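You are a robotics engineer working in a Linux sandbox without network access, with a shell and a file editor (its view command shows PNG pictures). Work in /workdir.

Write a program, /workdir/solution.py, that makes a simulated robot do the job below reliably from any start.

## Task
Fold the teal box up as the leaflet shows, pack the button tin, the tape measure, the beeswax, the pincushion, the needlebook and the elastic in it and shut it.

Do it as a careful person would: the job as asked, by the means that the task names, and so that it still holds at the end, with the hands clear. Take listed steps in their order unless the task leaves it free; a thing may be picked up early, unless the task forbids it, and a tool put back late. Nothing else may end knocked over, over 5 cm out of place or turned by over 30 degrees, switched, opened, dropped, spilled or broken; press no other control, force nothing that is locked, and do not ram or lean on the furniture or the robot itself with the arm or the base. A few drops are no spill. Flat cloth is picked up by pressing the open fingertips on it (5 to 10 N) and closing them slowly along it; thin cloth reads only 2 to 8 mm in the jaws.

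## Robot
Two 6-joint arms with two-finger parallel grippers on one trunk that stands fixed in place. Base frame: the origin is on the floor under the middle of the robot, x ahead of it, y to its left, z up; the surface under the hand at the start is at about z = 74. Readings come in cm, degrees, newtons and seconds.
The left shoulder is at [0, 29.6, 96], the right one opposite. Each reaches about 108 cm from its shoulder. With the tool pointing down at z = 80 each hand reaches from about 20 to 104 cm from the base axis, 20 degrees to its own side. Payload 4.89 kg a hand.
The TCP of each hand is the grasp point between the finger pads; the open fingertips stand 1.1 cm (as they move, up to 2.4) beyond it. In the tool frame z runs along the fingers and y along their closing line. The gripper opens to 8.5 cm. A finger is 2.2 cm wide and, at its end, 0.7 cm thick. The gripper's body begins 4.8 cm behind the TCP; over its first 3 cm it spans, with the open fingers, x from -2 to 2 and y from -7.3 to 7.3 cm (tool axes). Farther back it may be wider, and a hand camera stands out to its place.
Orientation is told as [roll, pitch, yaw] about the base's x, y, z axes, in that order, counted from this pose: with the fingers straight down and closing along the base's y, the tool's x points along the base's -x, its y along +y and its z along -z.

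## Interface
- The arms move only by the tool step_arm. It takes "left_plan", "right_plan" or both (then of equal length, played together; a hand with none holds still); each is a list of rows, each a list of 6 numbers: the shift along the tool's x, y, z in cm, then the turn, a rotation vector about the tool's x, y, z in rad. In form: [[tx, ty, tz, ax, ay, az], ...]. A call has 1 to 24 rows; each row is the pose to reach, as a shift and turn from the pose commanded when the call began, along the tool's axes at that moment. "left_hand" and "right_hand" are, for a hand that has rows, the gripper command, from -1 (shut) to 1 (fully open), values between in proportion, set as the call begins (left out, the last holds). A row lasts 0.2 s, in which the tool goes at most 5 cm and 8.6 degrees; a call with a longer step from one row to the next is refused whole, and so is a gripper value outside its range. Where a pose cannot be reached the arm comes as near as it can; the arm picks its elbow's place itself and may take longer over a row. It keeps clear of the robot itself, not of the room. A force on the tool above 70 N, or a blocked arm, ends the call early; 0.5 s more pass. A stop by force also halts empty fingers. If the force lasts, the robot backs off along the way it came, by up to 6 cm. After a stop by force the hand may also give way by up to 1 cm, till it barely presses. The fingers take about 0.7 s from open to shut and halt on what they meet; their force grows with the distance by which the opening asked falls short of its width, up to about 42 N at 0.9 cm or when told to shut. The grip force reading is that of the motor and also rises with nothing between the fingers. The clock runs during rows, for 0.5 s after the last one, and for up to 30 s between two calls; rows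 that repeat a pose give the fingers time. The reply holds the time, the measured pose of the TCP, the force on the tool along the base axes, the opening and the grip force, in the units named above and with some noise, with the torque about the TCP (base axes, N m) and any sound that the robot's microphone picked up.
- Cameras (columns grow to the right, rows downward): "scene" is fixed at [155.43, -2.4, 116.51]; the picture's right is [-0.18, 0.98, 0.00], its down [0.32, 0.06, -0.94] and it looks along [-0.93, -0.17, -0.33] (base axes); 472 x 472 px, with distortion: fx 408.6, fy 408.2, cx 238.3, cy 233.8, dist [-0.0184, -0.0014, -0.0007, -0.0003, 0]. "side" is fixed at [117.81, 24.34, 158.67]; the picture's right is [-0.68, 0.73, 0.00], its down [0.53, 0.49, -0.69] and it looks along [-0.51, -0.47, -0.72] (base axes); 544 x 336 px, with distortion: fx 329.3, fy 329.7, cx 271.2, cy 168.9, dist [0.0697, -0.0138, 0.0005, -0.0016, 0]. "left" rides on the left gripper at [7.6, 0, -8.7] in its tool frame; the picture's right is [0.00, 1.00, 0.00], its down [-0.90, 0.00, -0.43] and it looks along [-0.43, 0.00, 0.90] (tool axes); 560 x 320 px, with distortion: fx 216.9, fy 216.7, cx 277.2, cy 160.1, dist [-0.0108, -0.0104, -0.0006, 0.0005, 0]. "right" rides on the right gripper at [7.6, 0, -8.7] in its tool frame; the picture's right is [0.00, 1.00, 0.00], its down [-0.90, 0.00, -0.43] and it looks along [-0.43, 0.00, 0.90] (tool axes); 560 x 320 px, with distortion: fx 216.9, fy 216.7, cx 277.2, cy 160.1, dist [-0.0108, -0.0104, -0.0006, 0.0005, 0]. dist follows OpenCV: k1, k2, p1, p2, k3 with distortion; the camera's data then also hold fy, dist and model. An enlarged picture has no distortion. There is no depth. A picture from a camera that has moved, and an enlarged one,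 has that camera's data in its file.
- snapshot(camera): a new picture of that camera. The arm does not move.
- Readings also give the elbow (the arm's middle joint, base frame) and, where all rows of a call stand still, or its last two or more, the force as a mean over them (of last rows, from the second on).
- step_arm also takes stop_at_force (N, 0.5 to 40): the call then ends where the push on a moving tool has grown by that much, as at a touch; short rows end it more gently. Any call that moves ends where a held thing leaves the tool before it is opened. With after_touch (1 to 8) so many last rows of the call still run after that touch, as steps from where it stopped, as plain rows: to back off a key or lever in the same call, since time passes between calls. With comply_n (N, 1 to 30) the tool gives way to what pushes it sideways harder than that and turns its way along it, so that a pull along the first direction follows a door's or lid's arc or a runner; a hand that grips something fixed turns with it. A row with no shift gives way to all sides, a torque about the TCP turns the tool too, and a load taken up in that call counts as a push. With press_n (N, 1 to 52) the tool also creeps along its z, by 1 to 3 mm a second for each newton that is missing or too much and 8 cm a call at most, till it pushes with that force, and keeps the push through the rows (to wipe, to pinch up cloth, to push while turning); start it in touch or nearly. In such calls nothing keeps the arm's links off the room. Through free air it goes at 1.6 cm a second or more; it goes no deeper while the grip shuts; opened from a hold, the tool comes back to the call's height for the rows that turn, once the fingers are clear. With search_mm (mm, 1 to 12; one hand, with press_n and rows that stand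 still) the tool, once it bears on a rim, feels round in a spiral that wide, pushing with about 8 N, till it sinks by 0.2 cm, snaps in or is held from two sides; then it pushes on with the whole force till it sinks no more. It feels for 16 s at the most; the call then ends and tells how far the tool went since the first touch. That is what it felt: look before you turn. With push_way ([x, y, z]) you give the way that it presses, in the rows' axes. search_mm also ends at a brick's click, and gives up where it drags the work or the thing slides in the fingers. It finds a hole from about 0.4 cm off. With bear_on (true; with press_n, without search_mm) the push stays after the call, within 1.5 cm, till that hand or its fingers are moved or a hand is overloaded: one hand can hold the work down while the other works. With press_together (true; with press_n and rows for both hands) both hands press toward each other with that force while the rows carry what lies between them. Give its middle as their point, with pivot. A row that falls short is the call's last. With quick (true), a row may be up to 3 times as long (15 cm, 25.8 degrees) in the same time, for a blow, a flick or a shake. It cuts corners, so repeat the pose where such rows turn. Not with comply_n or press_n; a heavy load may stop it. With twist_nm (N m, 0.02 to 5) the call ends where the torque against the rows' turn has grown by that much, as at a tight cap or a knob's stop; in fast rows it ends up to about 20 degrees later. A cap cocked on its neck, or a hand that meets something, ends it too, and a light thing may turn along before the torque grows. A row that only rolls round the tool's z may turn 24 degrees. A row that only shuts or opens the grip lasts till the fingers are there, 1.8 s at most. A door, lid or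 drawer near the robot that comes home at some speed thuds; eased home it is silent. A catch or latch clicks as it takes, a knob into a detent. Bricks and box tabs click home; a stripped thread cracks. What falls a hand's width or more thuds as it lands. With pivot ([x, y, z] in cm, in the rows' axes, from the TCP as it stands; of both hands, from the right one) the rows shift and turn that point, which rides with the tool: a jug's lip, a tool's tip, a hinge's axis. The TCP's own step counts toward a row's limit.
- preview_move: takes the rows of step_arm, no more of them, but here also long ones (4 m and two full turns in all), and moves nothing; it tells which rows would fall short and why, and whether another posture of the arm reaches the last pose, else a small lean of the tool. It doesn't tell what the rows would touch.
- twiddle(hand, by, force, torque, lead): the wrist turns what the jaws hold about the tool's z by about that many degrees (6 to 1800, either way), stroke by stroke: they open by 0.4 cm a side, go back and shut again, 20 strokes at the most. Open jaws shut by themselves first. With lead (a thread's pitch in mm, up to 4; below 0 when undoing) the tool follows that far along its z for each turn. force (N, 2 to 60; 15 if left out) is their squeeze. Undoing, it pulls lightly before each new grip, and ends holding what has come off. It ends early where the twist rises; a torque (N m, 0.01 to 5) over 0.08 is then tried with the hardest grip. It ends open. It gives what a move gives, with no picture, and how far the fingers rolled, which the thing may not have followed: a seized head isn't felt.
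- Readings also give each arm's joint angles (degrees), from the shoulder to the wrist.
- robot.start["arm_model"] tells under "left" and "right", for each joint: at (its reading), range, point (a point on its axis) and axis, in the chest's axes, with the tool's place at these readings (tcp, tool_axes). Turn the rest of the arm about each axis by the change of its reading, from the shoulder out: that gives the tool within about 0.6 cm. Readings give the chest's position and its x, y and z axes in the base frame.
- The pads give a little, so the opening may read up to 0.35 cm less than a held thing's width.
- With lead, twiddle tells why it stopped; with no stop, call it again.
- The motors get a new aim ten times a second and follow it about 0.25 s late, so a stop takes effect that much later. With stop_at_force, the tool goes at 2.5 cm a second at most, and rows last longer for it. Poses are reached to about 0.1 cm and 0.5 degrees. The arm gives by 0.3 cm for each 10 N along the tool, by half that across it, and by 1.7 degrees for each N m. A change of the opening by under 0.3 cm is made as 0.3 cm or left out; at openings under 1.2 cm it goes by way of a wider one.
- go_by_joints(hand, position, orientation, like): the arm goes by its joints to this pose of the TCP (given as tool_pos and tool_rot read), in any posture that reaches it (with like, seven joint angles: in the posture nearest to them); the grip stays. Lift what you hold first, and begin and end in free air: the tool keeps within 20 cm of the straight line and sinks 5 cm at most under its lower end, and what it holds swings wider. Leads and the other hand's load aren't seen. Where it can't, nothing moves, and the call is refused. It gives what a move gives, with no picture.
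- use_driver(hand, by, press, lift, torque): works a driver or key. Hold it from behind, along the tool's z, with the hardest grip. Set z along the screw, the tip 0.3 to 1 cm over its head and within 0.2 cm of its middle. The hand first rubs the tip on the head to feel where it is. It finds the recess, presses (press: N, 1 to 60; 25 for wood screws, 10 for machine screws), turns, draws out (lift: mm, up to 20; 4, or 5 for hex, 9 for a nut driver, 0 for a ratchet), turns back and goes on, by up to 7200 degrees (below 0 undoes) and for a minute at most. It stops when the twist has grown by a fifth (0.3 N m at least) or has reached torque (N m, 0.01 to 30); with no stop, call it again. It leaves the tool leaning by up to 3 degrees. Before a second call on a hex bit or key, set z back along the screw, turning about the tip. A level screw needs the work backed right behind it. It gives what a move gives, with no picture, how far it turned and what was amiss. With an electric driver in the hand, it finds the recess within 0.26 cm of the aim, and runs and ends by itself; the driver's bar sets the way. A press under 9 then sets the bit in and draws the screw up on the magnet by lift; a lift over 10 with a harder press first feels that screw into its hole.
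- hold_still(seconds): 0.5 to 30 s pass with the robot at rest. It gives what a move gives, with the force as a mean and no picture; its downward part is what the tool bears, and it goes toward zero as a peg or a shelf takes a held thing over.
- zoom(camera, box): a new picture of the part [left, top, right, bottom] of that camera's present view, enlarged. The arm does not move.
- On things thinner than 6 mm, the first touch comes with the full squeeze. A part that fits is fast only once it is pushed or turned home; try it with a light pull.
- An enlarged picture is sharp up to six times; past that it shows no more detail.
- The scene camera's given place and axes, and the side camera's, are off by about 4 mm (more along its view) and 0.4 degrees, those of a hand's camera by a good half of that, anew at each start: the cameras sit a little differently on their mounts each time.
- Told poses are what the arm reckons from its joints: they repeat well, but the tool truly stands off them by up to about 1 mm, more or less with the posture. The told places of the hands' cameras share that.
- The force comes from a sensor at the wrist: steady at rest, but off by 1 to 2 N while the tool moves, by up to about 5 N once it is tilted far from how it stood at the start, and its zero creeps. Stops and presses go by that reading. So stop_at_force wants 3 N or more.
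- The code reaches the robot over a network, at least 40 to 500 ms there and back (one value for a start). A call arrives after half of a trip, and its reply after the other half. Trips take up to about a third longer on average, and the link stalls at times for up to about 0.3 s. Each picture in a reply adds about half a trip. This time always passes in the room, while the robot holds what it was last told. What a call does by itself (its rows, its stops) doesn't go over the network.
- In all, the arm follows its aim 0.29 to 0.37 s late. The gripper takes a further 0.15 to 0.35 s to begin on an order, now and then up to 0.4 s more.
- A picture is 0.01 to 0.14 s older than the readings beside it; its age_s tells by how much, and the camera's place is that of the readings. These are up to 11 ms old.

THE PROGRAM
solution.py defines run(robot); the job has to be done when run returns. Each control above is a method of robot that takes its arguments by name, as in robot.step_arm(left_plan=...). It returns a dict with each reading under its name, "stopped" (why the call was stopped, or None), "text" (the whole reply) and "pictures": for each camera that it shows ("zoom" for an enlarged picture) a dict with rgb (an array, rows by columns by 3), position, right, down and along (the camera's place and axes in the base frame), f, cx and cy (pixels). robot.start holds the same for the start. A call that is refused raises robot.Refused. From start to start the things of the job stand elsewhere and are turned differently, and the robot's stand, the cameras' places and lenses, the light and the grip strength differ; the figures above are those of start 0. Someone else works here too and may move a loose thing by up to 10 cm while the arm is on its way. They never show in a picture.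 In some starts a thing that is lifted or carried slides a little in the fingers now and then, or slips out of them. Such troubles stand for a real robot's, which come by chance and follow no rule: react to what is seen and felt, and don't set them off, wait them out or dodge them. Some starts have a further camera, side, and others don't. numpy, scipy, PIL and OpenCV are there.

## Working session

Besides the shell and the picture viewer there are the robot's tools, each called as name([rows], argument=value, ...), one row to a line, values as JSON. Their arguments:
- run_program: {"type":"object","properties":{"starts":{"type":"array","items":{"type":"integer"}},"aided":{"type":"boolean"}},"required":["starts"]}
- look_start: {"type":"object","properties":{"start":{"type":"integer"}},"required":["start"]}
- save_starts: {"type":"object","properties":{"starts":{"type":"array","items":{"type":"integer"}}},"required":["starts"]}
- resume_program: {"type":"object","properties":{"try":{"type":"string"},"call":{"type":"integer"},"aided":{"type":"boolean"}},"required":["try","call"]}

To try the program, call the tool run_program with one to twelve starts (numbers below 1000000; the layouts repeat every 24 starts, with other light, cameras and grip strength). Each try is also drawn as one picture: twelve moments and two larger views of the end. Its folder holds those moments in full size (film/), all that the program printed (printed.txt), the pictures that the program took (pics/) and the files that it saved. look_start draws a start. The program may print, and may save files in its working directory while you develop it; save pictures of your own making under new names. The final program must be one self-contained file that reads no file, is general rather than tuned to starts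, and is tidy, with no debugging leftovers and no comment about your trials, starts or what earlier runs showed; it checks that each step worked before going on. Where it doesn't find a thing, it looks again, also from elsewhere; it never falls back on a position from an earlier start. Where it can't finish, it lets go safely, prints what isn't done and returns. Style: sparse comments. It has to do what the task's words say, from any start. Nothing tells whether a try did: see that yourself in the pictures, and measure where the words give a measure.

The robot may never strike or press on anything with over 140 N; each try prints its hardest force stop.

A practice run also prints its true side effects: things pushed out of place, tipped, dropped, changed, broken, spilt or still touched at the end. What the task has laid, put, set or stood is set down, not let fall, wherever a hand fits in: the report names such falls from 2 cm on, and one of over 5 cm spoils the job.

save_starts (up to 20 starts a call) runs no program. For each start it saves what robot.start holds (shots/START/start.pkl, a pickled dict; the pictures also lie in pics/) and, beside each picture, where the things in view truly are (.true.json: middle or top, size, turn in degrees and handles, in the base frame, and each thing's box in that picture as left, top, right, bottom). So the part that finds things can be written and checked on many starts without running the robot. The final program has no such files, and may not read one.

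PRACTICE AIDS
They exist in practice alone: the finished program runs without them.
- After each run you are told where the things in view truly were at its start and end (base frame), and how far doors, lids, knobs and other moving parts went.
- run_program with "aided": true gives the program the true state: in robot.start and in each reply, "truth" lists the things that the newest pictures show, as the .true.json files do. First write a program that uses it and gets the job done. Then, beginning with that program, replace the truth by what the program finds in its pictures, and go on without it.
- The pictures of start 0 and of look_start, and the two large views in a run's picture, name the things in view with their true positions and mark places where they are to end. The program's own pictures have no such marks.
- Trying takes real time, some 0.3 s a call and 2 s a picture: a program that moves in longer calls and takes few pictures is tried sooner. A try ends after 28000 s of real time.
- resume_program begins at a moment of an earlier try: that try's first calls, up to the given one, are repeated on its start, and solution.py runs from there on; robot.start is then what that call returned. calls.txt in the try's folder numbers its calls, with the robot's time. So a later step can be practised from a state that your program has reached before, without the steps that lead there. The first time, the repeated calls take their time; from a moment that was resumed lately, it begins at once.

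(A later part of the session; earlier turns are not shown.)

```bash
cd /workdir; ls; ls runs | tail -15; for d in runs/068_*; do echo "== $d"; grep -v click $d/log.txt | head -80; done
```

```text
__pycache__
dev
fin.sh
fk.sh
mk.sh
pics
runs
shots
solution.py
start0
sum.sh
vw.sh
066_start2441
067_start2409
067_start2412
067_start6
067_start8
068_start0
068_start14
068_start17
068_start21
068_start2408
068_start2409
068_start2412
068_start2416
068_start6
068_start8
== runs/068_start0
25 t48  0.00 [39.3 -9.8] 1.6  
34 t68  0.00 [39.  -8.4] 0.1  
   42 l 5.35 z-0.06/0.00 u16.45 F-0/-0 | z-0.36/-0.32 u16.48 F-1/0 | z-0.36/-0.37 u15.97 F20/-0 
      lifted P=19 N=1
48 t106  0.02 [39.  -8.3] 0.7 P=89 ERR [-0.07  0.25] 0.6
   59 r 5.35 z-0.06/0.06 u16.38 F0/-0 | z-0.36/0.03 u16.38 F0/7 | z-0.21/0.06 u15.58 F13/4 | z-0.21/0.05 u15.53 F17/4 
      lifted P=87 N=26
65 t152  0.01 [38.8 -8.4] -0.1 PF=0(-22) PB=-24 N=90 
85 t211  0.00 [38.8 -8.5] -0.2 PF=0(-22) NF=92 NB=89 
112 t287  0.00 [38.8 -8.4] 0.0 PF=94 PB=93 
123 t314  0.00 [38.9 -5.5] 0.1  
133 t342  0.00 [39.2 -5.5] -0.5 FW=31 
144 t370  0.00 [38.8 -8.5] 1.0  
156 t405  0.01 [38.8 -8.7] 0.7 FW=53 WT=76 IW=0(24) PF=89 NF=88 
162 r down FW=90 WT=88 IW=34 [6.8 0.  3.2] F [ 2. -0.  4.] w 4.25 H43
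 ! 163 stopped in row 4 (right hand): the held thing left the tool']
164 r narrow FW=90 WT=96 IW=39 [7.2 0.1 2.7] F [1. 2. 3.] w 3.47 H43
165 r narrow FW=90 WT=97 IW=49 [7.5 0.1 2.4] F [ 1. -0.  5.] w 2.86 H43
 ! 166 stopped in row 3 (right hand): the held thing left the tool']
167 r low FW=90 WT=98 IW=58 [7.6 0.1 1.1] F [-0. -1.  4.] w 2.79 H43
168 r shut FW=90 WT=80 IW=86 [8.  0.1 1.1] F [10.  1.  3.] w 2.01 H43
173 r shut FW=90 WT=76 IW=104 [8.8 0.1 0.9] F [ 1. -0.  1.] w 0.92 H44
174 r pushed FW=90 WT=76 IW=104 [8.8 0.1 0.9] F [-7. -0. 11.] w 0.92 H43
178 t457  0.01 [39.1 -8.7] 1.7 FW=89 WT=93(76) IW=90(103) 
183 t471  0.00 [39.1 -8.8] 0.7 WT=93(84) IW=90(96) P=93(89) 
196 t501  0.00 [38.7 -8.7] 1.1 TIP=25 BW=0(25) ERR [0.24 0.18] 1.5
   199 r 4.3 z-0.06/0.05 u14.94 F1/7 | z0.07/0.04 u14.17 F18/4 
      lifted FL=0 PW=0 NW=27
205 t528  0.00 [38.8 -8.7] 1.0 BW=0(25) NW=102 ERR [ 0.25 -0.  ] -1.2
   214 l 4.3 z-0.06/-0.02 u14.94 F-0/-0 | z-0.36/-0.30 u14.92 F0/-0 | z-0.36/-0.50 u14.54 F30/3 
      lifted FL=0 PW=26 NW=99
220 t569  0.00 [38.9 -8.9] 1.3 BW=0(25) PW=98 ERR [0.39 0.16] 1.4
   225 l 4.35 z-0.06/0.05 u35.96 F-1/2 | z-0.36/0.04 u35.97 F-0/11 | z-0.11/0.07 u35.15 F13/8 | z-0.11/0.07 u35.13 F15/8 
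      lifted FL=24 PW=96 NW=99
230 t596  0.00 [38.9 -8.9] 1.1 BW=0(25) FL=54(49) ERR [0.27 0.21] 1.5
The box is folded, packed and shut.
== runs/068_start14
25 t41  0.00 [39.7 -9. ] -1.0  
   33 l 5.35 z-0.06/-0.03 u16.39 F-0/-1 | z-0.36/-0.29 u16.42 F0/-0 | z-0.36/-0.36 u15.84 F19/-1 
      lifted P=17 N=0
39 t75  0.02 [39.7 -9. ] -0.6 P=88 
   49 r 5.35 z-0.06/0.08 u16.38 F0/3 | z-0.04/0.09 u15.52 F13/5 | z-0.04/0.09 u15.50 F16/5 
      lifted P=86 N=25
55 t114  0.01 [39.7 -9.2] -1.3 PF=0(-20) PB=-24(-20) N=89 
75 t167  0.00 [39.7 -9.2] -1.2 PF=0(-20) NF=91 NB=90 
101 t235  0.00 [39.6 -8.9] -0.6 PF=88 PB=89 N=86 
112 t258  0.01 [39.2 -5.7] -0.4  ERR [-0.09  0.36] 0.6
122 t284  0.01 [39.2 -5.8] -0.9 FW=33 
132 t307  0.00 [39.4 -8.7] 0.1 PF=83 
145 t341  0.01 [39.7 -8.8] -0.2 FW=51 WT=80 IW=0(26) PF=90 
151 r down FW=89 WT=86 IW=38 [ 6.6 -0.1  3.2] F [-0. -0.  2.] w 4.19 H43
152 r narrow FW=88 WT=92 IW=46 [ 7.  -0.   2.6] F [-2. -1.  3.] w 3.56 H43
153 r narrow FW=88 WT=94 IW=56 [ 7.3 -0.   2.1] F [-4. -2.  1.] w 2.84 H43
154 r low FW=89 WT=97 IW=61 [ 7.3 -0.1  0.9] F [-2. -0.  2.] w 2.81 H43
155 r shut FW=89 WT=84 IW=82 [ 7.6 -0.1  0.9] F [ 3. -0.  1.] w 2.11 H43
160 r shut FW=90 WT=77 IW=104 [ 8.6 -0.1  0.9] F [ 3. -1.  0.] w 0.96 H45
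161 r pushed FW=90 WT=77 IW=104 [ 8.6 -0.1  0.9] F [-1. -2.  8.] w 0.96 H44
165 t385  0.00 [39.8 -8.7] 0.6 FW=88 WT=90(77) IW=90(102) 
170 t398  0.00 [39.8 -8.9] 0.4 P=91 N=92 
184 t426  0.00 [39.6 -9. ] 0.1 TIP=26 BW=0(24) ERR [ 0.44 -0.08] 1.0
   187 r 4.3 z-0.06/0.08 u14.84 F1/5 | z0.01/0.10 u14.11 F17/4 
      lifted FL=0 PW=0 NW=25
193 t450  0.00 [39.5 -8.9] 0.1 BW=0(24) NW=99 ERR [ 0.32 -0.29] -1.7
   202 l 4.3 z-0.06/-0.06 u14.94 F0/-1 | z-0.36/-0.36 u14.93 F0/-0 | z-0.36/-0.55 u14.56 F28/1 
      lifted FL=0 PW=25 NW=97
208 t488  0.02 [39.5 -8.9] 0.5 BW=0(24) PW=93(96) ERR [0.24 0.15] 1.4
   212 l 4.35 z-0.06/0.09 u35.86 F-0/6 | z0.04/0.09 u35.09 F12/3 | z0.04/0.09 u35.06 F14/4 
      lifted FL=24 PW=96 NW=97
217 t511  0.02 [39.5 -9. ] 0.3 BW=0(24) FL=52 ERR [0.23 0.11] 1.5
The box is folded, packed and shut.
== runs/068_start17
25 t49  0.00 [ 37.  -12.9] -6.8  
34 t68  0.00 [ 36.6 -12.3] -3.9  
43 t87  0.00 [ 36.5 -12.1] -3.1  
   51 l 5.35 z-0.06/-0.04 u16.41 F-1/-0 | z-0.36/-0.29 u16.41 F-1/-0 | z-0.36/-0.20 u15.84 F22/6 
      lifted P=21 N=0
57 t123  0.02 [ 36.6 -12.4] -3.2 P=88 
   68 r 5.35 z-0.06/0.12 u16.43 F-1/2 | z-0.06/0.13 u15.31 F6/3 | z-0.06/0.13 u15.20 F13/3 | z-0.06/0.13 u15.19 F15/3 
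      lifted P=87 N=26
74 t167  0.02 [ 36.4 -12.5] -4.1 PF=0(-27) PB=-29 N=89(85) ERR [-0.05 -0.4 ] -0.9
94 t223  0.00 [ 36.5 -12.5] -3.9 PF=0(-27) NF=84(91) NB=92 ERR [ 0.04 -0.37] -0.9
120 t293  0.00 [ 36.5 -12.1] -3.1 PF=91 PB=89 N=85 NF=84(91) 
130 t317  0.00 [36.1 -6.2] -1.0  
140 t343  0.00 [36.2 -6.1] -1.1 FW=32 NF=91 
150 t367  0.00 [ 36.3 -11.4] -1.0  
161 t400  0.00 [ 36.4 -11.3] -0.6 FW=48(51) WT=82 IW=0(24) 
167 l down FW=89 WT=89 IW=36 [ 6.7 -0.1  3.2] F [-0. -0.  3.] w 4.2 H42
168 l narrow FW=88 WT=96 IW=41 [ 7.2 -0.1  2.7] F [-1.  1.  2.] w 3.53 H42
169 l narrow FW=89 WT=97 IW=52 [ 7.4 -0.   2.2] F [-3. -1.  2.] w 2.88 H42
170 l low FW=89 WT=97 IW=60 [ 7.4 -0.   0.9] F [-2.  1.  4.] w 2.88 H42
171 l shut FW=90 WT=72 IW=101 [ 8.  -0.1  0.9] F [11.  1.  0.] w 1.56 H43
176 l shut FW=90 WT=71 IW=110 [ 8.7 -0.1  1. ] F [1. 0. 2.] w 0.91 H43
177 l pushed FW=90 WT=71 IW=109 [ 8.7 -0.1  1. ] F [-7.  2. 14.] w 0.91 H42
181 t448  0.00 [ 36.8 -11.4] -1.0 FW=89 WT=90(73) IW=90(106) N=90 
186 t462  0.00 [ 36.8 -11.3] -1.0 WT=90(82) IW=90(97) 
199 t490  0.00 [ 36.3 -11.4] -1.1 TIP=25 BW=0(25) ERR [ 0.54 -0.07] -1.4
   207 r 4.3 z-0.06/0.12 u14.81 F0/4 | z0.00/0.13 u14.17 F15/2 
      lifted FL=0 PW=0 NW=25
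213 t528  0.00 [ 36.1 -11.5] -1.3 BW=0(25) NW=99 ERR [ 0.36 -0.21] -1.6
   222 l 4.3 z-0.06/-0.08 u14.84 F0/0 | z-0.36/-0.34 u14.93 F0/1 | z-0.36/-0.31 u14.58 F32/11 
      lifted FL=0 PW=25 NW=97
228 t566  0.00 [ 36.2 -11.6] -0.6 BW=0(25) PW=99 ERR [0.42 0.04] 1.3
   232 l 4.35 z-0.06/0.08 u35.97 F-2/3 | z-0.05/0.09 u35.16 F13/4 | z-0.05/0.09 u35.11 F16/4 
      lifted FL=25 PW=97 NW=97
238 t594  0.00 [ 36.2 -11.6] -0.8 BW=0(25) FL=53(49) ERR [0.29 0.03] 1.2
The box is folded, packed and shut.
== runs/068_start21
25 t41  0.00 [39.3 -9.5] 2.7  
34 t58  0.00 [38.8 -8.4] 0.2  
   42 l 5.35 z-0.06/-0.05 u16.48 F0/0 | z-0.36/-0.40 u16.45 F0/0 | z-0.36/-0.35 u15.93 F20/0 
      lifted P=16 N=0
48 t93  0.03 [38.8 -8.3] 0.7 P=89(86) ERR [0.13 0.25] 0.5
   58 r 5.35 z-0.06/-0.01 u16.36 F-0/-0 | z-0.36/-0.03 u16.39 F-1/5 | z-0.28/0.01 u15.63 F16/4 
      lifted P=86 N=26
64 t133  0.02 [38.5 -8.6] -0.0 PF=0(-22) PB=-25(-22) N=89 
84 t185  0.00 [38.5 -8.6] -0.1 PF=0(-22) NF=91 NB=90 
110 t252  0.00 [38.8 -8.5] -0.0 PF=87 PB=90 
120 t275  0.00 [38.9 -5.6] -0.1  
130 t301  0.01 [38.9 -5.7] -0.3 FW=30 P=86 
140 t324  0.00 [39.  -8.5] 0.4  
151 t356  0.01 [38.8 -8.6] 0.6 FW=52 WT=79 IW=0(26) P=90(87) 
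157 r down FW=90 WT=86 IW=36 [6.7 0.  3.2] F [2. 0. 3.] w 4.25 H45
158 r narrow FW=89 WT=93 IW=42 [7.1 0.  2.7] F [0. 1. 3.] w 3.52 H44
159 r narrow FW=89 WT=97 IW=51 [7.5 0.  2.2] F [-2.  0.  4.] w 2.88 H44
160 r low FW=89 WT=97 IW=59 [7.5 0.  0.9] F [-2.  1.  3.] w 2.88 H45
161 r shut FW=89 WT=83 IW=84 [7.8 0.  1. ] F [5. 0. 1.] w 2.05 H45
166 r shut FW=90 WT=76 IW=104 [8.7 0.  0.9] F [-1. -2. -1.] w 0.97 H42
167 r pushed FW=90 WT=76 IW=104 [8.7 0.  0.9] F [-6. -2.  7.] w 0.97 H42
172 t402  0.00 [39.1 -8.5] 1.7 FW=89 WT=90(76) IW=90(103) PF=81(90) 
178 t416  0.00 [39.1 -8.6] 1.1 WT=90(81) IW=90(98) PF=81(90) 
191 t442  0.00 [38.6 -8.6] 1.1 TIP=25 BW=0(24) PF=90 ERR [ 0.37 -0.07] 0.9
   194 r 4.3 z-0.06/-0.01 u14.89 F1/2 | z-0.06/0.03 u14.08 F17/5 
      lifted FL=0 PW=0 NW=25
200 t466  0.00 [38.7 -8.6] 1.1 BW=0(24) NW=99 ERR [ 0.41 -0.2 ] -1.5
   209 l 4.3 z-0.06/0.00 u14.83 F0/0 | z-0.36/-0.26 u14.85 F-0/1 | z-0.36/-0.39 u14.22 F21/2 
      lifted FL=0 PW=25 NW=97
215 t504  0.00 [38.8 -8.5] 1.4 BW=0(24) PW=98 ERR [0.49 0.03] 1.2
   219 l 4.35 z-0.06/0.03 u36.01 F-0/1 | z-0.36/0.02 u36.00 F1/10 | z-0.13/0.03 u35.25 F15/7 
      lifted FL=25 PW=96 NW=97
224 t528  0.00 [38.9 -8.6] 1.2 BW=0(24) FL=52 ERR [0.52 0.02] 1.5
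The box is folded, packed and shut.
== runs/068_start2408
25 t42  0.00 [37.3 -9.9] -1.6  
34 t60  0.00 [36.2 -8.4] 0.1  
   42 l 5.35 z-0.06/0.00 u16.41 F0/0 | z-0.36/-0.37 u16.38 F0/0 | z-0.36/-0.38 u15.82 F18/0 
      lifted P=20 N=0
48 t95  0.03 [36.3 -8.6] 0.2 P=85 
   59 r 5.35 z-0.06/0.04 u16.39 F1/4 | z-0.02/0.05 u15.47 F11/1 | z-0.02/0.06 u15.43 F16/4 
      lifted P=85 N=25
65 t137  0.02 [36.1 -8.7] -0.2 PF=0(-19) PB=-21 N=89 
85 t191  0.00 [36.2 -8.7] 0.0 PF=0(-19) NF=87(90) NB=90 
113 t260  0.00 [36.1 -8.5] 0.2 PF=90 PB=89 
124 t285  0.00 [36.3 -5.7] -0.4 PF=86 
135 t312  0.00 [36.3 -5.7] -0.3 FW=32 
146 t337  0.00 [36.2 -8.6] 0.4  
157 t370  0.00 [36.3 -8.8] 0.5 FW=50 WT=81 IW=0(25) 
163 r down FW=89 WT=88 IW=36 [6.7 0.1 3.2] F [ 1. -1.  3.] w 4.26 H44
164 r narrow FW=88 WT=96 IW=41 [7.1 0.1 2.6] F [-1.  0.  2.] w 3.57 H44
165 r narrow FW=89 WT=97 IW=52 [7.4 0.1 2.3] F [-2.  0.  5.] w 2.81 H44
166 r low FW=89 WT=97 IW=60 [7.3 0.  1. ] F [-1. -0.  4.] w 2.81 H44
167 r shut FW=90 WT=71 IW=109 [8.2 0.  1.1] F [14.  1.  2.] w 0.91 H45
168 r pushed FW=90 WT=73 IW=107 [ 8.2 -0.   1. ] F [-10.  -3.  13.] w 0.91 H44
172 t404  0.00 [36.2 -8.8] 0.4 FW=90 WT=130(78) IW=91(101) P=90 
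177 t417  0.00 [36.1 -8.9] -0.0 WT=130(83) IW=91(96) 
190 t444  0.00 [35.9 -8.8] 0.3 TIP=25 WT=90 BW=0(24) PF=90 ERR [ 0.41 -0.02] 0.9
   194 r 4.3 z-0.06/0.05 u14.88 F0/3 | z-0.03/0.05 u14.09 F20/4 
      lifted FL=0 PW=0 NW=25
200 t470  0.00 [35.9 -8.9] 0.1 BW=0(24) NW=99 ERR [ 0.4  -0.25] -1.4
   209 l 4.3 z-0.06/-0.04 u14.87 F1/0 | z-0.36/-0.40 u14.87 F2/1 | z-0.36/-0.50 u14.51 F27/0 
      lifted FL=0 PW=25 NW=97
215 t508  0.00 [35.9 -8.7] 0.8 BW=0(24) PW=98 ERR [0.38 0.35] 1.6
   219 l 4.35 z-0.06/0.06 u36.01 F1/2 | z-0.36/0.06 u36.01 F1/10 | z-0.14/0.07 u35.18 F14/5 
      lifted FL=24 PW=96 NW=97
224 t532  0.00 [36.  -8.8] 0.6 BW=0(24) FL=51 ERR [0.47 0.24] 1.0
The box is folded, packed and shut.
== runs/068_start2409
25 t47  0.00 [39.4 -9. ] -2.1  
   33 l 5.35 z-0.06/-0.10 u16.41 F-0/-0 | z-0.36/-0.35 u16.41 F-0/0 | z-0.36/-0.39 u15.87 F18/0 
      lifted P=19 N=0
39 t85  0.02 [39.5 -9.2] -2.0 P=87 
   49 r 5.35 z-0.06/0.08 u16.38 F0/3 | z-0.04/0.11 u15.51 F11/5 | z-0.04/0.11 u15.44 F15/5 
      lifted P=87 N=25
55 t128  0.01 [39.3 -9.2] -2.6 PF=0(-23) PB=-27(-23) N=90(87) ERR [-0.35 -0.07] -0.4
75 t187  0.01 [39.3 -9.2] -2.4 PF=0(-23) NF=84(90) NB=90 ERR [-0.35 -0.01] -0.3
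101 t261  0.00 [39.5 -8.9] -1.9 PF=86(90) PB=91 NF=84(90) 
112 t287  0.00 [39.3 -5.8] -0.9 NF=90 
122 t315  0.00 [39.4 -6. ] -1.1 FW=33 
134 t342  0.00 [39.2 -8.4] 0.6 PF=91 
145 t377  0.01 [39.2 -8.5] 0.4 FW=53 WT=76 IW=0(24) N=87 ERR [-0.27  0.14] -0.0
 ! 151 stopped in row 3 (right hand): the held thing left the tool']
152 r down FW=91 WT=85 IW=37 [ 6.9 -0.   3.3] F [ 4. -2.  5.] w 4.21 H43
153 r narrow FW=90 WT=93 IW=42 [7.3 0.  2.8] F [ 5. -1.  5.] w 3.39 H43
 ! 154 stopped in row 4 (right hand): the held thing left the tool']
155 r narrow FW=90 WT=98 IW=49 [7.6 0.1 2.4] F [4. 0. 4.] w 2.84 H43
156 r low FW=90 WT=98 IW=58 [7.6 0.  1.2] F [ 4. -0.  6.] w 2.81 H43
157 r shut FW=89 WT=85 IW=79 [8.  0.  1.2] F [9. 1. 3.] w 2.15 H43
162 r shut FW=90 WT=77 IW=104 [ 8.8 -0.1  0.9] F [ 1. -0.  0.] w 0.93 H42
163 r pushed FW=90 WT=77 IW=104 [ 8.8 -0.1  0.9] F [-4. -4. 10.] w 0.93 H42
167 t431  0.00 [39.5 -8.5] 1.1 FW=90 WT=90(77) IW=90(102) P=91 
172 t445  0.00 [39.4 -8.7] 0.5 N=92 ERR [-0.31 -0.03] -0.4
185 t475  0.00 [39.1 -8.4] 1.0 TIP=26 BW=0(26) ERR [0.2  0.25] 1.8
   188 r 4.3 z-0.06/0.11 u14.89 F0/5 | z0.01/0.10 u14.20 F21/4 
      lifted FL=0 PW=0 NW=25
194 t501  0.01 [39.  -8.4] 1.0 BW=0(26) NW=101 ERR [0.11 0.08] -1.5
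   203 l 4.3 z-0.06/-0.09 u14.85 F-0/1 | z-0.36/-0.35 u14.87 F-1/0 | z-0.36/-0.54 u14.54 F28/2 
      lifted FL=0 PW=25 NW=98
209 t541  0.00 [39.1 -8.5] 1.2 BW=0(26) PW=98 ERR [0.18 0.23] 1.5
   213 l 4.35 z-0.06/0.07 u35.95 F1/6 | z0.03/0.08 u35.00 F10/4 | z0.03/0.08 u34.96 F15/5 
      lifted FL=25 PW=96 NW=98
218 t567  0.00 [39.3 -8.6] 1.2 BW=0(26) FL=49 ERR [0.35 0.18] 1.5
The box is folded, packed and shut.
== runs/068_start2412
25 t42  0.00 [ 38.9 -10.2] -5.2  
34 t61  0.00 [38.6 -9. ] -1.3  
   42 l 5.35 z-0.06/-0.05 u16.41 F-0/-0 | z-0.36/-0.32 u16.42 F-0/-0 | z-0.36/-0.34 u15.67 F15/0 
      lifted P=12 N=0
48 t96  0.01 [38.7 -9.2] -1.2 P=25(12) 
   52 l 5.35 z-0.06/-0.02 u16.41 F-0/0 | z-0.36/-0.40 u16.40 F-1/0 | z-0.36/-0.31 u15.81 F21/4 
      lifted P=27 N=0
58 t126  0.01 [38.8 -9.4] -1.5 P=92 
   69 r 5.35 z-0.06/0.03 u16.42 F-0/0 | z-0.36/-0.01 u16.40 F0/6 | z-0.27/-0.00 u15.42 F11/5 | z-0.27/-0.02 u15.35 F14/5 
      lifted P=92 N=25
75 t167  0.02 [38.7 -9.5] -2.3 PF=0(-34) PB=-36 N=89(86) 
95 t221  0.00 [38.7 -9.5] -2.0 PF=0(-34) NF=88 NB=93 
121 t290  0.00 [38.7 -9.2] -1.3 PF=86 PB=90 
131 t314  0.00 [38.8 -5.9] -0.9 P=88 
141 t341  0.00 [38.8 -6. ] -0.6 FW=32 
151 t364  0.00 [38.6 -8.4] 0.1 NF=92 
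163 t397  0.00 [38.7 -8.5] -0.1 FW=49 WT=81 IW=0(25) NF=87 
170 r down FW=90 WT=86 IW=35 [6.7 0.  3.2] F [0. 1. 3.] w 4.28 H44
171 r narrow FW=90 WT=94 IW=41 [7.1 0.  2.7] F [ 1. -1.  3.] w 3.53 H44
172 r narrow FW=89 WT=97 IW=50 [7.5 0.  2.4] F [-0. -1.  5.] w 2.81 H44
 ! 173 stopped in row 3 (right hand): the held thing left the tool']
174 r low FW=90 WT=97 IW=59 [7.5 0.  1.1] F [ 1. -1.  5.] w 2.81 H44
175 r shut FW=89 WT=89 IW=74 [7.7 0.  1.1] F [ 3. -0.  3.] w 2.29 H44
180 r shut FW=90 WT=78 IW=103 [ 8.7 -0.   0.8] F [ 3. -1.  0.] w 0.92 H43
181 r pushed FW=90 WT=78 IW=103 [ 8.7 -0.   0.8] F [-4. -1.  8.] w 0.92 H42
185 t445  0.00 [38.8 -8.5] 0.9 FW=89 WT=90(78) IW=90(101) P=92 
190 t458  0.00 [38.9 -8.5] 0.3 WT=90(83) IW=90(96) 
203 t486  0.00 [38.6 -8.3] 0.6 TIP=25 BW=0(24) PF=90 ERR [0.35 0.24] 1.7
   206 r 4.3 z-0.06/0.01 u14.91 F-1/4 | z-0.03/0.02 u14.13 F18/5 
      lifted FL=0 PW=0 NW=25
212 t510  0.00 [38.5 -8.2] 0.6 BW=0(24) NW=99 ERR [0.3  0.07] -1.3
   221 l 4.3 z-0.06/-0.07 u14.91 F0/0 | z-0.36/-0.34 u14.90 F0/0 | z-0.36/-0.43 u14.44 F24/1 
      lifted FL=0 PW=25 NW=97
227 t548  0.00 [38.5 -8.4] 0.8 BW=0(24) PW=96 ERR [0.32 0.19] 1.6
   231 l 4.35 z-0.06/0.04 u35.94 F-1/2 | z-0.06/0.05 u35.14 F12/4 | z-0.06/0.05 u35.11 F15/5 
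      lifted FL=25 PW=94 NW=97
236 t572  0.00 [38.7 -8.4] 0.9 BW=0(24) FL=50 ERR [0.33 0.29] 1.7
The box is folded, packed and shut.
== runs/068_start2416
25 t50  0.00 [39.6 -9.9] -3.1  
34 t70  0.00 [39.1 -8.4] 0.1  
   43 l 5.35 z-0.06/0.03 u16.42 F-0/1 | z-0.36/-0.35 u16.41 F-0/1 | z-0.36/-0.29 u15.35 F9/1 | z-0.36/-0.31 u15.29 F15/0 
      lifted P=26 N=0
49 t110  0.02 [39.  -8.3] 0.7 P=90 ERR [-0.05  0.26] 0.6
   58 r 5.35 z-0.06/0.12 u16.41 F1/4 | z-0.01/0.15 u15.62 F16/4 
      lifted P=87 N=26
64 t154  0.02 [38.9 -8.7] -0.5 PF=0(-24) PB=-26 N=92 
 ! 81 stopped in row 6 (right hand): the held thing left the tool']
85 t214  0.00 [39.  -8.7] -0.2 PF=0(-24) N=88 NF=91 NB=96 
113 t290  0.00 [39.  -8.5] 0.4 PF=90 PB=90 
123 t318  0.00 [39.  -5.6] -0.3 PF=86 
134 t348  0.00 [39.1 -5.7] -0.4 FW=33 
144 t374  0.00 [39.1 -8.5] 0.7  
156 t411  0.01 [39.2 -8.6] 0.4 FW=50 WT=80 IW=0(25) 
162 r down FW=89 WT=89 IW=35 [6.7 0.  3.2] F [ 0. -1.  3.] w 4.24 H43
163 r narrow FW=88 WT=96 IW=40 [ 7.1 -0.   2.7] F [-2. -1.  2.] w 3.64 H43
164 r narrow FW=89 WT=97 IW=52 [7.4 0.  2.2] F [-4. -0.  2.] w 2.84 H43
 ! 165 stopped in row 3 (right hand): the held thing left the tool']
166 r low FW=89 WT=97 IW=61 [7.5 0.  1. ] F [-2. -0.  3.] w 2.8 H43
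167 r shut FW=89 WT=77 IW=93 [7.9 0.  1. ] F [5. 2. 3.] w 1.84 H43
172 r shut FW=90 WT=77 IW=103 [8.7 0.  0.8] F [-3. -1.  1.] w 0.96 H42
173 r pushed FW=90 WT=77 IW=103 [8.7 0.  0.8] F [-9. -3.  7.] w 0.96 H42
177 t463  0.00 [39.6 -8.6] 1.3 FW=90 WT=90(78) IW=90(102) PF=81(90) 
182 t478  0.00 [39.4 -8.7] 0.9 WT=90(83) IW=90(96) PF=81(90) N=92 
195 t508  0.00 [39.  -8.7] 0.9 TIP=24 BW=0(24) PF=90 NB=90 ERR [ 0.37 -0.08] 1.4
   198 r 4.3 z-0.06/0.10 u14.85 F-2/7 | z0.09/0.14 u14.04 F15/4 
      lifted FL=0 PW=0 NW=24
204 t536  0.00 [39.  -8.7] 0.8 TIP=21 BW=0(24) NW=102 ERR [ 0.29 -0.25] -1.6
   213 l 4.3 z-0.06/-0.00 u14.92 F1/-1 | z-0.36/-0.28 u14.94 F1/-1 | z-0.36/-0.46 u14.60 F32/2 
      lifted FL=0 PW=26 NW=100
219 t577  0.00 [39.1 -8.8] 1.3 TIP=25 BW=0(24) PW=99 ERR [0.43 0.06] 1.1
   222 l 4.35 z-0.06/0.10 u35.95 F0/3 | z-0.04/0.10 u35.20 F15/6 
      lifted FL=25 PW=97 NW=100
227 t602  0.00 [39.2 -8.8] 1.2 BW=0(24) FL=53 ERR [0.4  0.06] 1.3
The box is folded, packed and shut.
== runs/068_start6
25 t43  0.00 [39.  -9.3] 2.8  
34 t62  0.00 [38.9 -8.4] 0.3  
   42 l 5.35 z-0.06/-0.01 u16.39 F0/1 | z-0.36/-0.31 u16.39 F0/0 | z-0.36/-0.44 u15.66 F16/1 
      lifted P=20 N=0
48 t98  0.02 [38.9 -8.7] 0.5 P=87 
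   58 r 5.35 z-0.06/0.16 u16.35 F1/5 | z0.01/0.17 u15.48 F13/3 | z0.01/0.17 u15.46 F15/4 
      lifted P=85 N=25
64 t139  0.01 [38.8 -8.7] -0.0 PF=0(-17) PB=-20 N=89 
84 t193  0.00 [38.8 -8.7] -0.0 PF=0(-17) NF=91 NB=90 
110 t263  0.00 [38.8 -8.6] 0.2 PF=87 PB=88 
120 t286  0.00 [39.  -5.7] -0.3  
130 t311  0.00 [39.  -5.7] -0.4 FW=31 
140 t334  0.00 [38.9 -8.3] 1.0 NF=87 
152 t368  0.01 [39.  -8.5] 0.6 FW=51 WT=79 IW=0(25) 
158 r down FW=90 WT=87 IW=36 [6.8 0.  3.3] F [ 2. -0.  5.] w 4.29 H44
159 r narrow FW=90 WT=95 IW=43 [ 7.3 -0.   2.7] F [ 1. -1.  5.] w 3.4 H44
 ! 160 stopped in row 3 (right hand): the held thing left the tool']
161 r narrow FW=90 WT=97 IW=55 [ 7.7 -0.   2.4] F [ 4. -3.  5.] w 2.55 H44
 ! 162 stopped in row 4 (right hand): the held thing left the tool']
163 r low FW=90 WT=97 IW=59 [7.5 0.  1. ] F [ 1. -2.  3.] w 2.92 H44
164 r shut FW=90 WT=83 IW=82 [7.9 0.  1. ] F [10.  2.  1.] w 2.15 H45
169 r shut FW=90 WT=74 IW=106 [8.8 0.  0.9] F [ 0. -0.  0.] w 0.93 H43
170 r pushed FW=90 WT=75 IW=106 [8.8 0.  0.9] F [-4. -0.  8.] w 0.93 H42
174 t416  0.00 [39.2 -8.4] 1.0 FW=89 WT=90(75) IW=90(104) PF=81(90) 
179 t430  0.00 [39.2 -8.5] 0.6 WT=90(84) P=93(89) PF=81(90) 
192 t457  0.00 [38.9 -8.4] 0.7 TIP=26 BW=0(25) PF=90 ERR [0.26 0.07] 1.2
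   195 r 4.3 z-0.06/0.15 u14.90 F1/6 | z0.06/0.16 u14.13 F17/4 
      lifted FL=0 PW=0 NW=25
201 t482  0.00 [38.8 -8.4] 0.5 BW=0(25) NW=101 ERR [ 0.2 -0.1] -1.3
   211 l 4.3 z-0.06/-0.03 u14.81 F0/-0 | z-0.36/-0.28 u14.83 F0/0 | z-0.36/-0.36 u13.87 F11/0 | z-0.36/-0.39 u13.85 F17/1 
      lifted FL=0 PW=24 NW=99
217 t520  0.01 [38.9 -8.5] 0.9 BW=0(25) PW=99 ERR [0.3 0.2] 1.4
   221 l 4.35 z-0.06/0.11 u35.99 F-1/2 | z-0.07/0.11 u35.12 F13/5 | z-0.07/0.11 u35.10 F15/5 
      lifted FL=25 PW=96 NW=99
226 t544  0.01 [39.  -8.5] 0.8 BW=0(25) FL=50 ERR [0.37 0.2 ] 1.6
The box is folded, packed and shut.
== runs/068_start8
26 t46  0.00 [37.1 -9.6] -1.0  
35 t64  0.00 [36.2 -8.3] 0.3  
   43 l 5.35 z-0.06/-0.04 u16.45 F0/-0 | z-0.36/-0.29 u16.37 F0/0 | z-0.36/-0.39 u15.67 F15/-0 
      lifted P=15 N=0
49 t100  0.01 [36.1 -8.7] -0.3 P=21(15) 
   53 l 5.35 z-0.06/-0.12 u16.34 F0/0 | z-0.36/-0.37 u16.40 F0/0 | z-0.36/-0.25 u15.90 F24/6 
      lifted P=27 N=0
59 t129  0.01 [36.3 -8.9] -0.5 P=92 
   70 r 5.35 z-0.06/0.04 u16.41 F1/4 | z-0.03/0.08 u15.34 F8/4 | z-0.03/0.07 u15.24 F14/4 
      lifted P=92 N=25
76 t170  0.01 [36.  -8.9] -0.6 PF=0(-37) PB=-40(-37) N=89 
97 t225  0.01 [36.  -8.9] -0.7 PF=0(-37) NF=89 NB=90 
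123 t293  0.00 [36.  -8.6] -0.3 PF=90 PB=88 
133 t316  0.00 [36.2 -5.7] -0.9  
143 t342  0.01 [36.2 -5.7] -1.0 FW=32 
153 t366  0.00 [36.3 -8.6] 0.4  
164 t398  0.00 [36.2 -8.8] 0.4 FW=52 WT=78 IW=0(24) 
170 r down FW=90 WT=88 IW=34 [6.8 0.  3.3] F [ 2. -0.  4.] w 4.22 H43
171 r narrow FW=90 WT=96 IW=40 [7.3 0.1 2.8] F [ 2. -1.  3.] w 3.46 H43
172 r narrow FW=90 WT=97 IW=52 [7.6 0.1 2.4] F [ 2. -1.  5.] w 2.62 H44
 ! 173 stopped in row 4 (right hand): the held thing left the tool']
 ! 174 stopped in row 1 (right hand): the held thing left the tool']
175 r low FW=89 WT=96 IW=58 [7.4 0.  0.9] F [ 2. -2.  3.] w 3.17 H43
176 r shut FW=90 WT=92 IW=69 [ 7.7 -0.   0.9] F [12.  1.  1.] w 2.53 H44
181 r shut FW=90 WT=78 IW=102 [ 8.6 -0.   0.8] F [ 5. -0. -0.] w 0.96 H43
182 r pushed FW=90 WT=78 IW=102 [ 8.6 -0.   0.8] F [ 0. -2.  7.] w 0.96 H42
186 t449  0.01 [36.4 -8.7] 1.1 FW=89 WT=90(78) IW=90(101) 
192 t463  0.00 [36.4 -8.8] 0.5  ERR [-0.16 -0.27] -0.5
206 t493  0.00 [36.1 -8.8] 0.4 TIP=25 BW=0(25) ERR [ 0.27 -0.06] 1.3
   210 r 4.3 z-0.06/0.05 u14.96 F2/6 | z0.03/0.08 u14.01 F17/4 
      lifted FL=0 PW=0 NW=24
216 t519  0.00 [36.  -8.8] 0.1 BW=0(25) NW=100 ERR [ 0.19 -0.34] -2.1
   225 l 4.3 z-0.06/-0.05 u14.91 F-0/0 | z-0.36/-0.36 u14.89 F-0/0 | z-0.36/-0.56 u14.57 F29/1 
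      lifted FL=0 PW=22 NW=97
231 t556  0.00 [36.  -8.9] 0.4 BW=0(25) PW=98 ERR [ 0.22 -0.03] 1.2
   235 l 4.35 z-0.06/0.06 u36.00 F1/5 | z0.00/0.07 u35.06 F11/5 | z0.00/0.07 u35.01 F15/5 
      lifted FL=24 PW=96 NW=97
240 t581  0.00 [36.1 -8.9] 0.3 BW=0(25) FL=52(48) ERR [0.22 0.03] 1.3
The box is folded, packed and shut.
```

```bash
cd /workdir; cat fin.sh mk.sh; wc -l dev/*.py
```

```text
#!/bin/bash
cd /workdir; python3 - <<'P'
import re
s=''.join(open('dev/%s.py'%n).read() for n in ('core','things','eyes','job'))
s=re.sub(r'; (dbg\(|self\.note|self\.wrong|self\.scores).*','',s)
open('solution.py','w').write(s)
P
python3 -m py_compile solution.py && python3 -m pyflakes solution.py 2>/dev/null; wc -l solution.py
python3 - <<'Q'
import dis,builtins,types,importlib.util
sp=importlib.util.spec_from_file_location('s','/workdir/solution.py'); m=importlib.util.module_from_spec(sp); sp.loader.exec_module(m)
def walk(c):
    for i in dis.get_instructions(c):
        if i.opname=='LOAD_GLOBAL' and not hasattr(m,i.argval) and not hasattr(builtins,i.argval): print('UNDEFINED',i.argval,c.co_name)
    for k in c.co_consts:
        if isinstance(k,types.CodeType): walk(k)
walk(compile(open('/workdir/solution.py').read(),'s','exec'))
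Q
#!/bin/bash
cd /workdir; cat dev/core.py dev/things.py dev/eyes.py dev/job.py dev/aid.py dev/ss.py dev/$1.py > solution.py; python3 -m py_compile solution.py
    79 dev/aid.py
    22 dev/col.py
   249 dev/core.py
    49 dev/dbg.py
    30 dev/e1.py
    32 dev/e2.py
    27 dev/e3.py
    27 dev/e4.py
     4 dev/ed.py
    13 dev/emb.py
   423 dev/eyes.py
    79 dev/fake.py
    17 dev/fake2.py
    14 dev/geo.py
   884 dev/job.py
   778 dev/job_057.py
    22 dev/k1.py
    20 dev/k10.py
    20 dev/k11.py
    19 dev/k2.py
    16 dev/k3.py
     7 dev/k4.py
    12 dev/k5.py
    19 dev/k6.py
     7 dev/k7.py
     9 dev/k8.py
    21 dev/k9.py
    48 dev/kin.py
    46 dev/lay.py
    50 dev/lay2.py
    78 dev/lib.py
    19 dev/mont.py
   240 dev/ops.py
    11 dev/room.py
  1483 dev/solution_058.py
  1584 dev/solution_066.py
     3 dev/ss.py
    20 dev/t1.py
    21 dev/t10.py
    21 dev/t11.py
    12 dev/t12.py
    10 dev/t13.py
    11 dev/t14.py
    28 dev/t2.py
    21 dev/t3.py
     9 dev/t4.py
     7 dev/t5.py
     6 dev/t6.py
    26 dev/t7.py
    30 dev/t8.py
    27 dev/t9.py
    28 dev/things.py
    22 dev/tl.py
     7 dev/vl.py
     9 dev/x1.py
    24 dev/x10.py
     8 dev/x2.py
    16 dev/x3.py
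    15 dev/x4.py
     2 dev/x5.py
    15 dev/x6.py
     6 dev/x7.py
    14 dev/x8.py
    22 dev/x9.py
  6898 total
```

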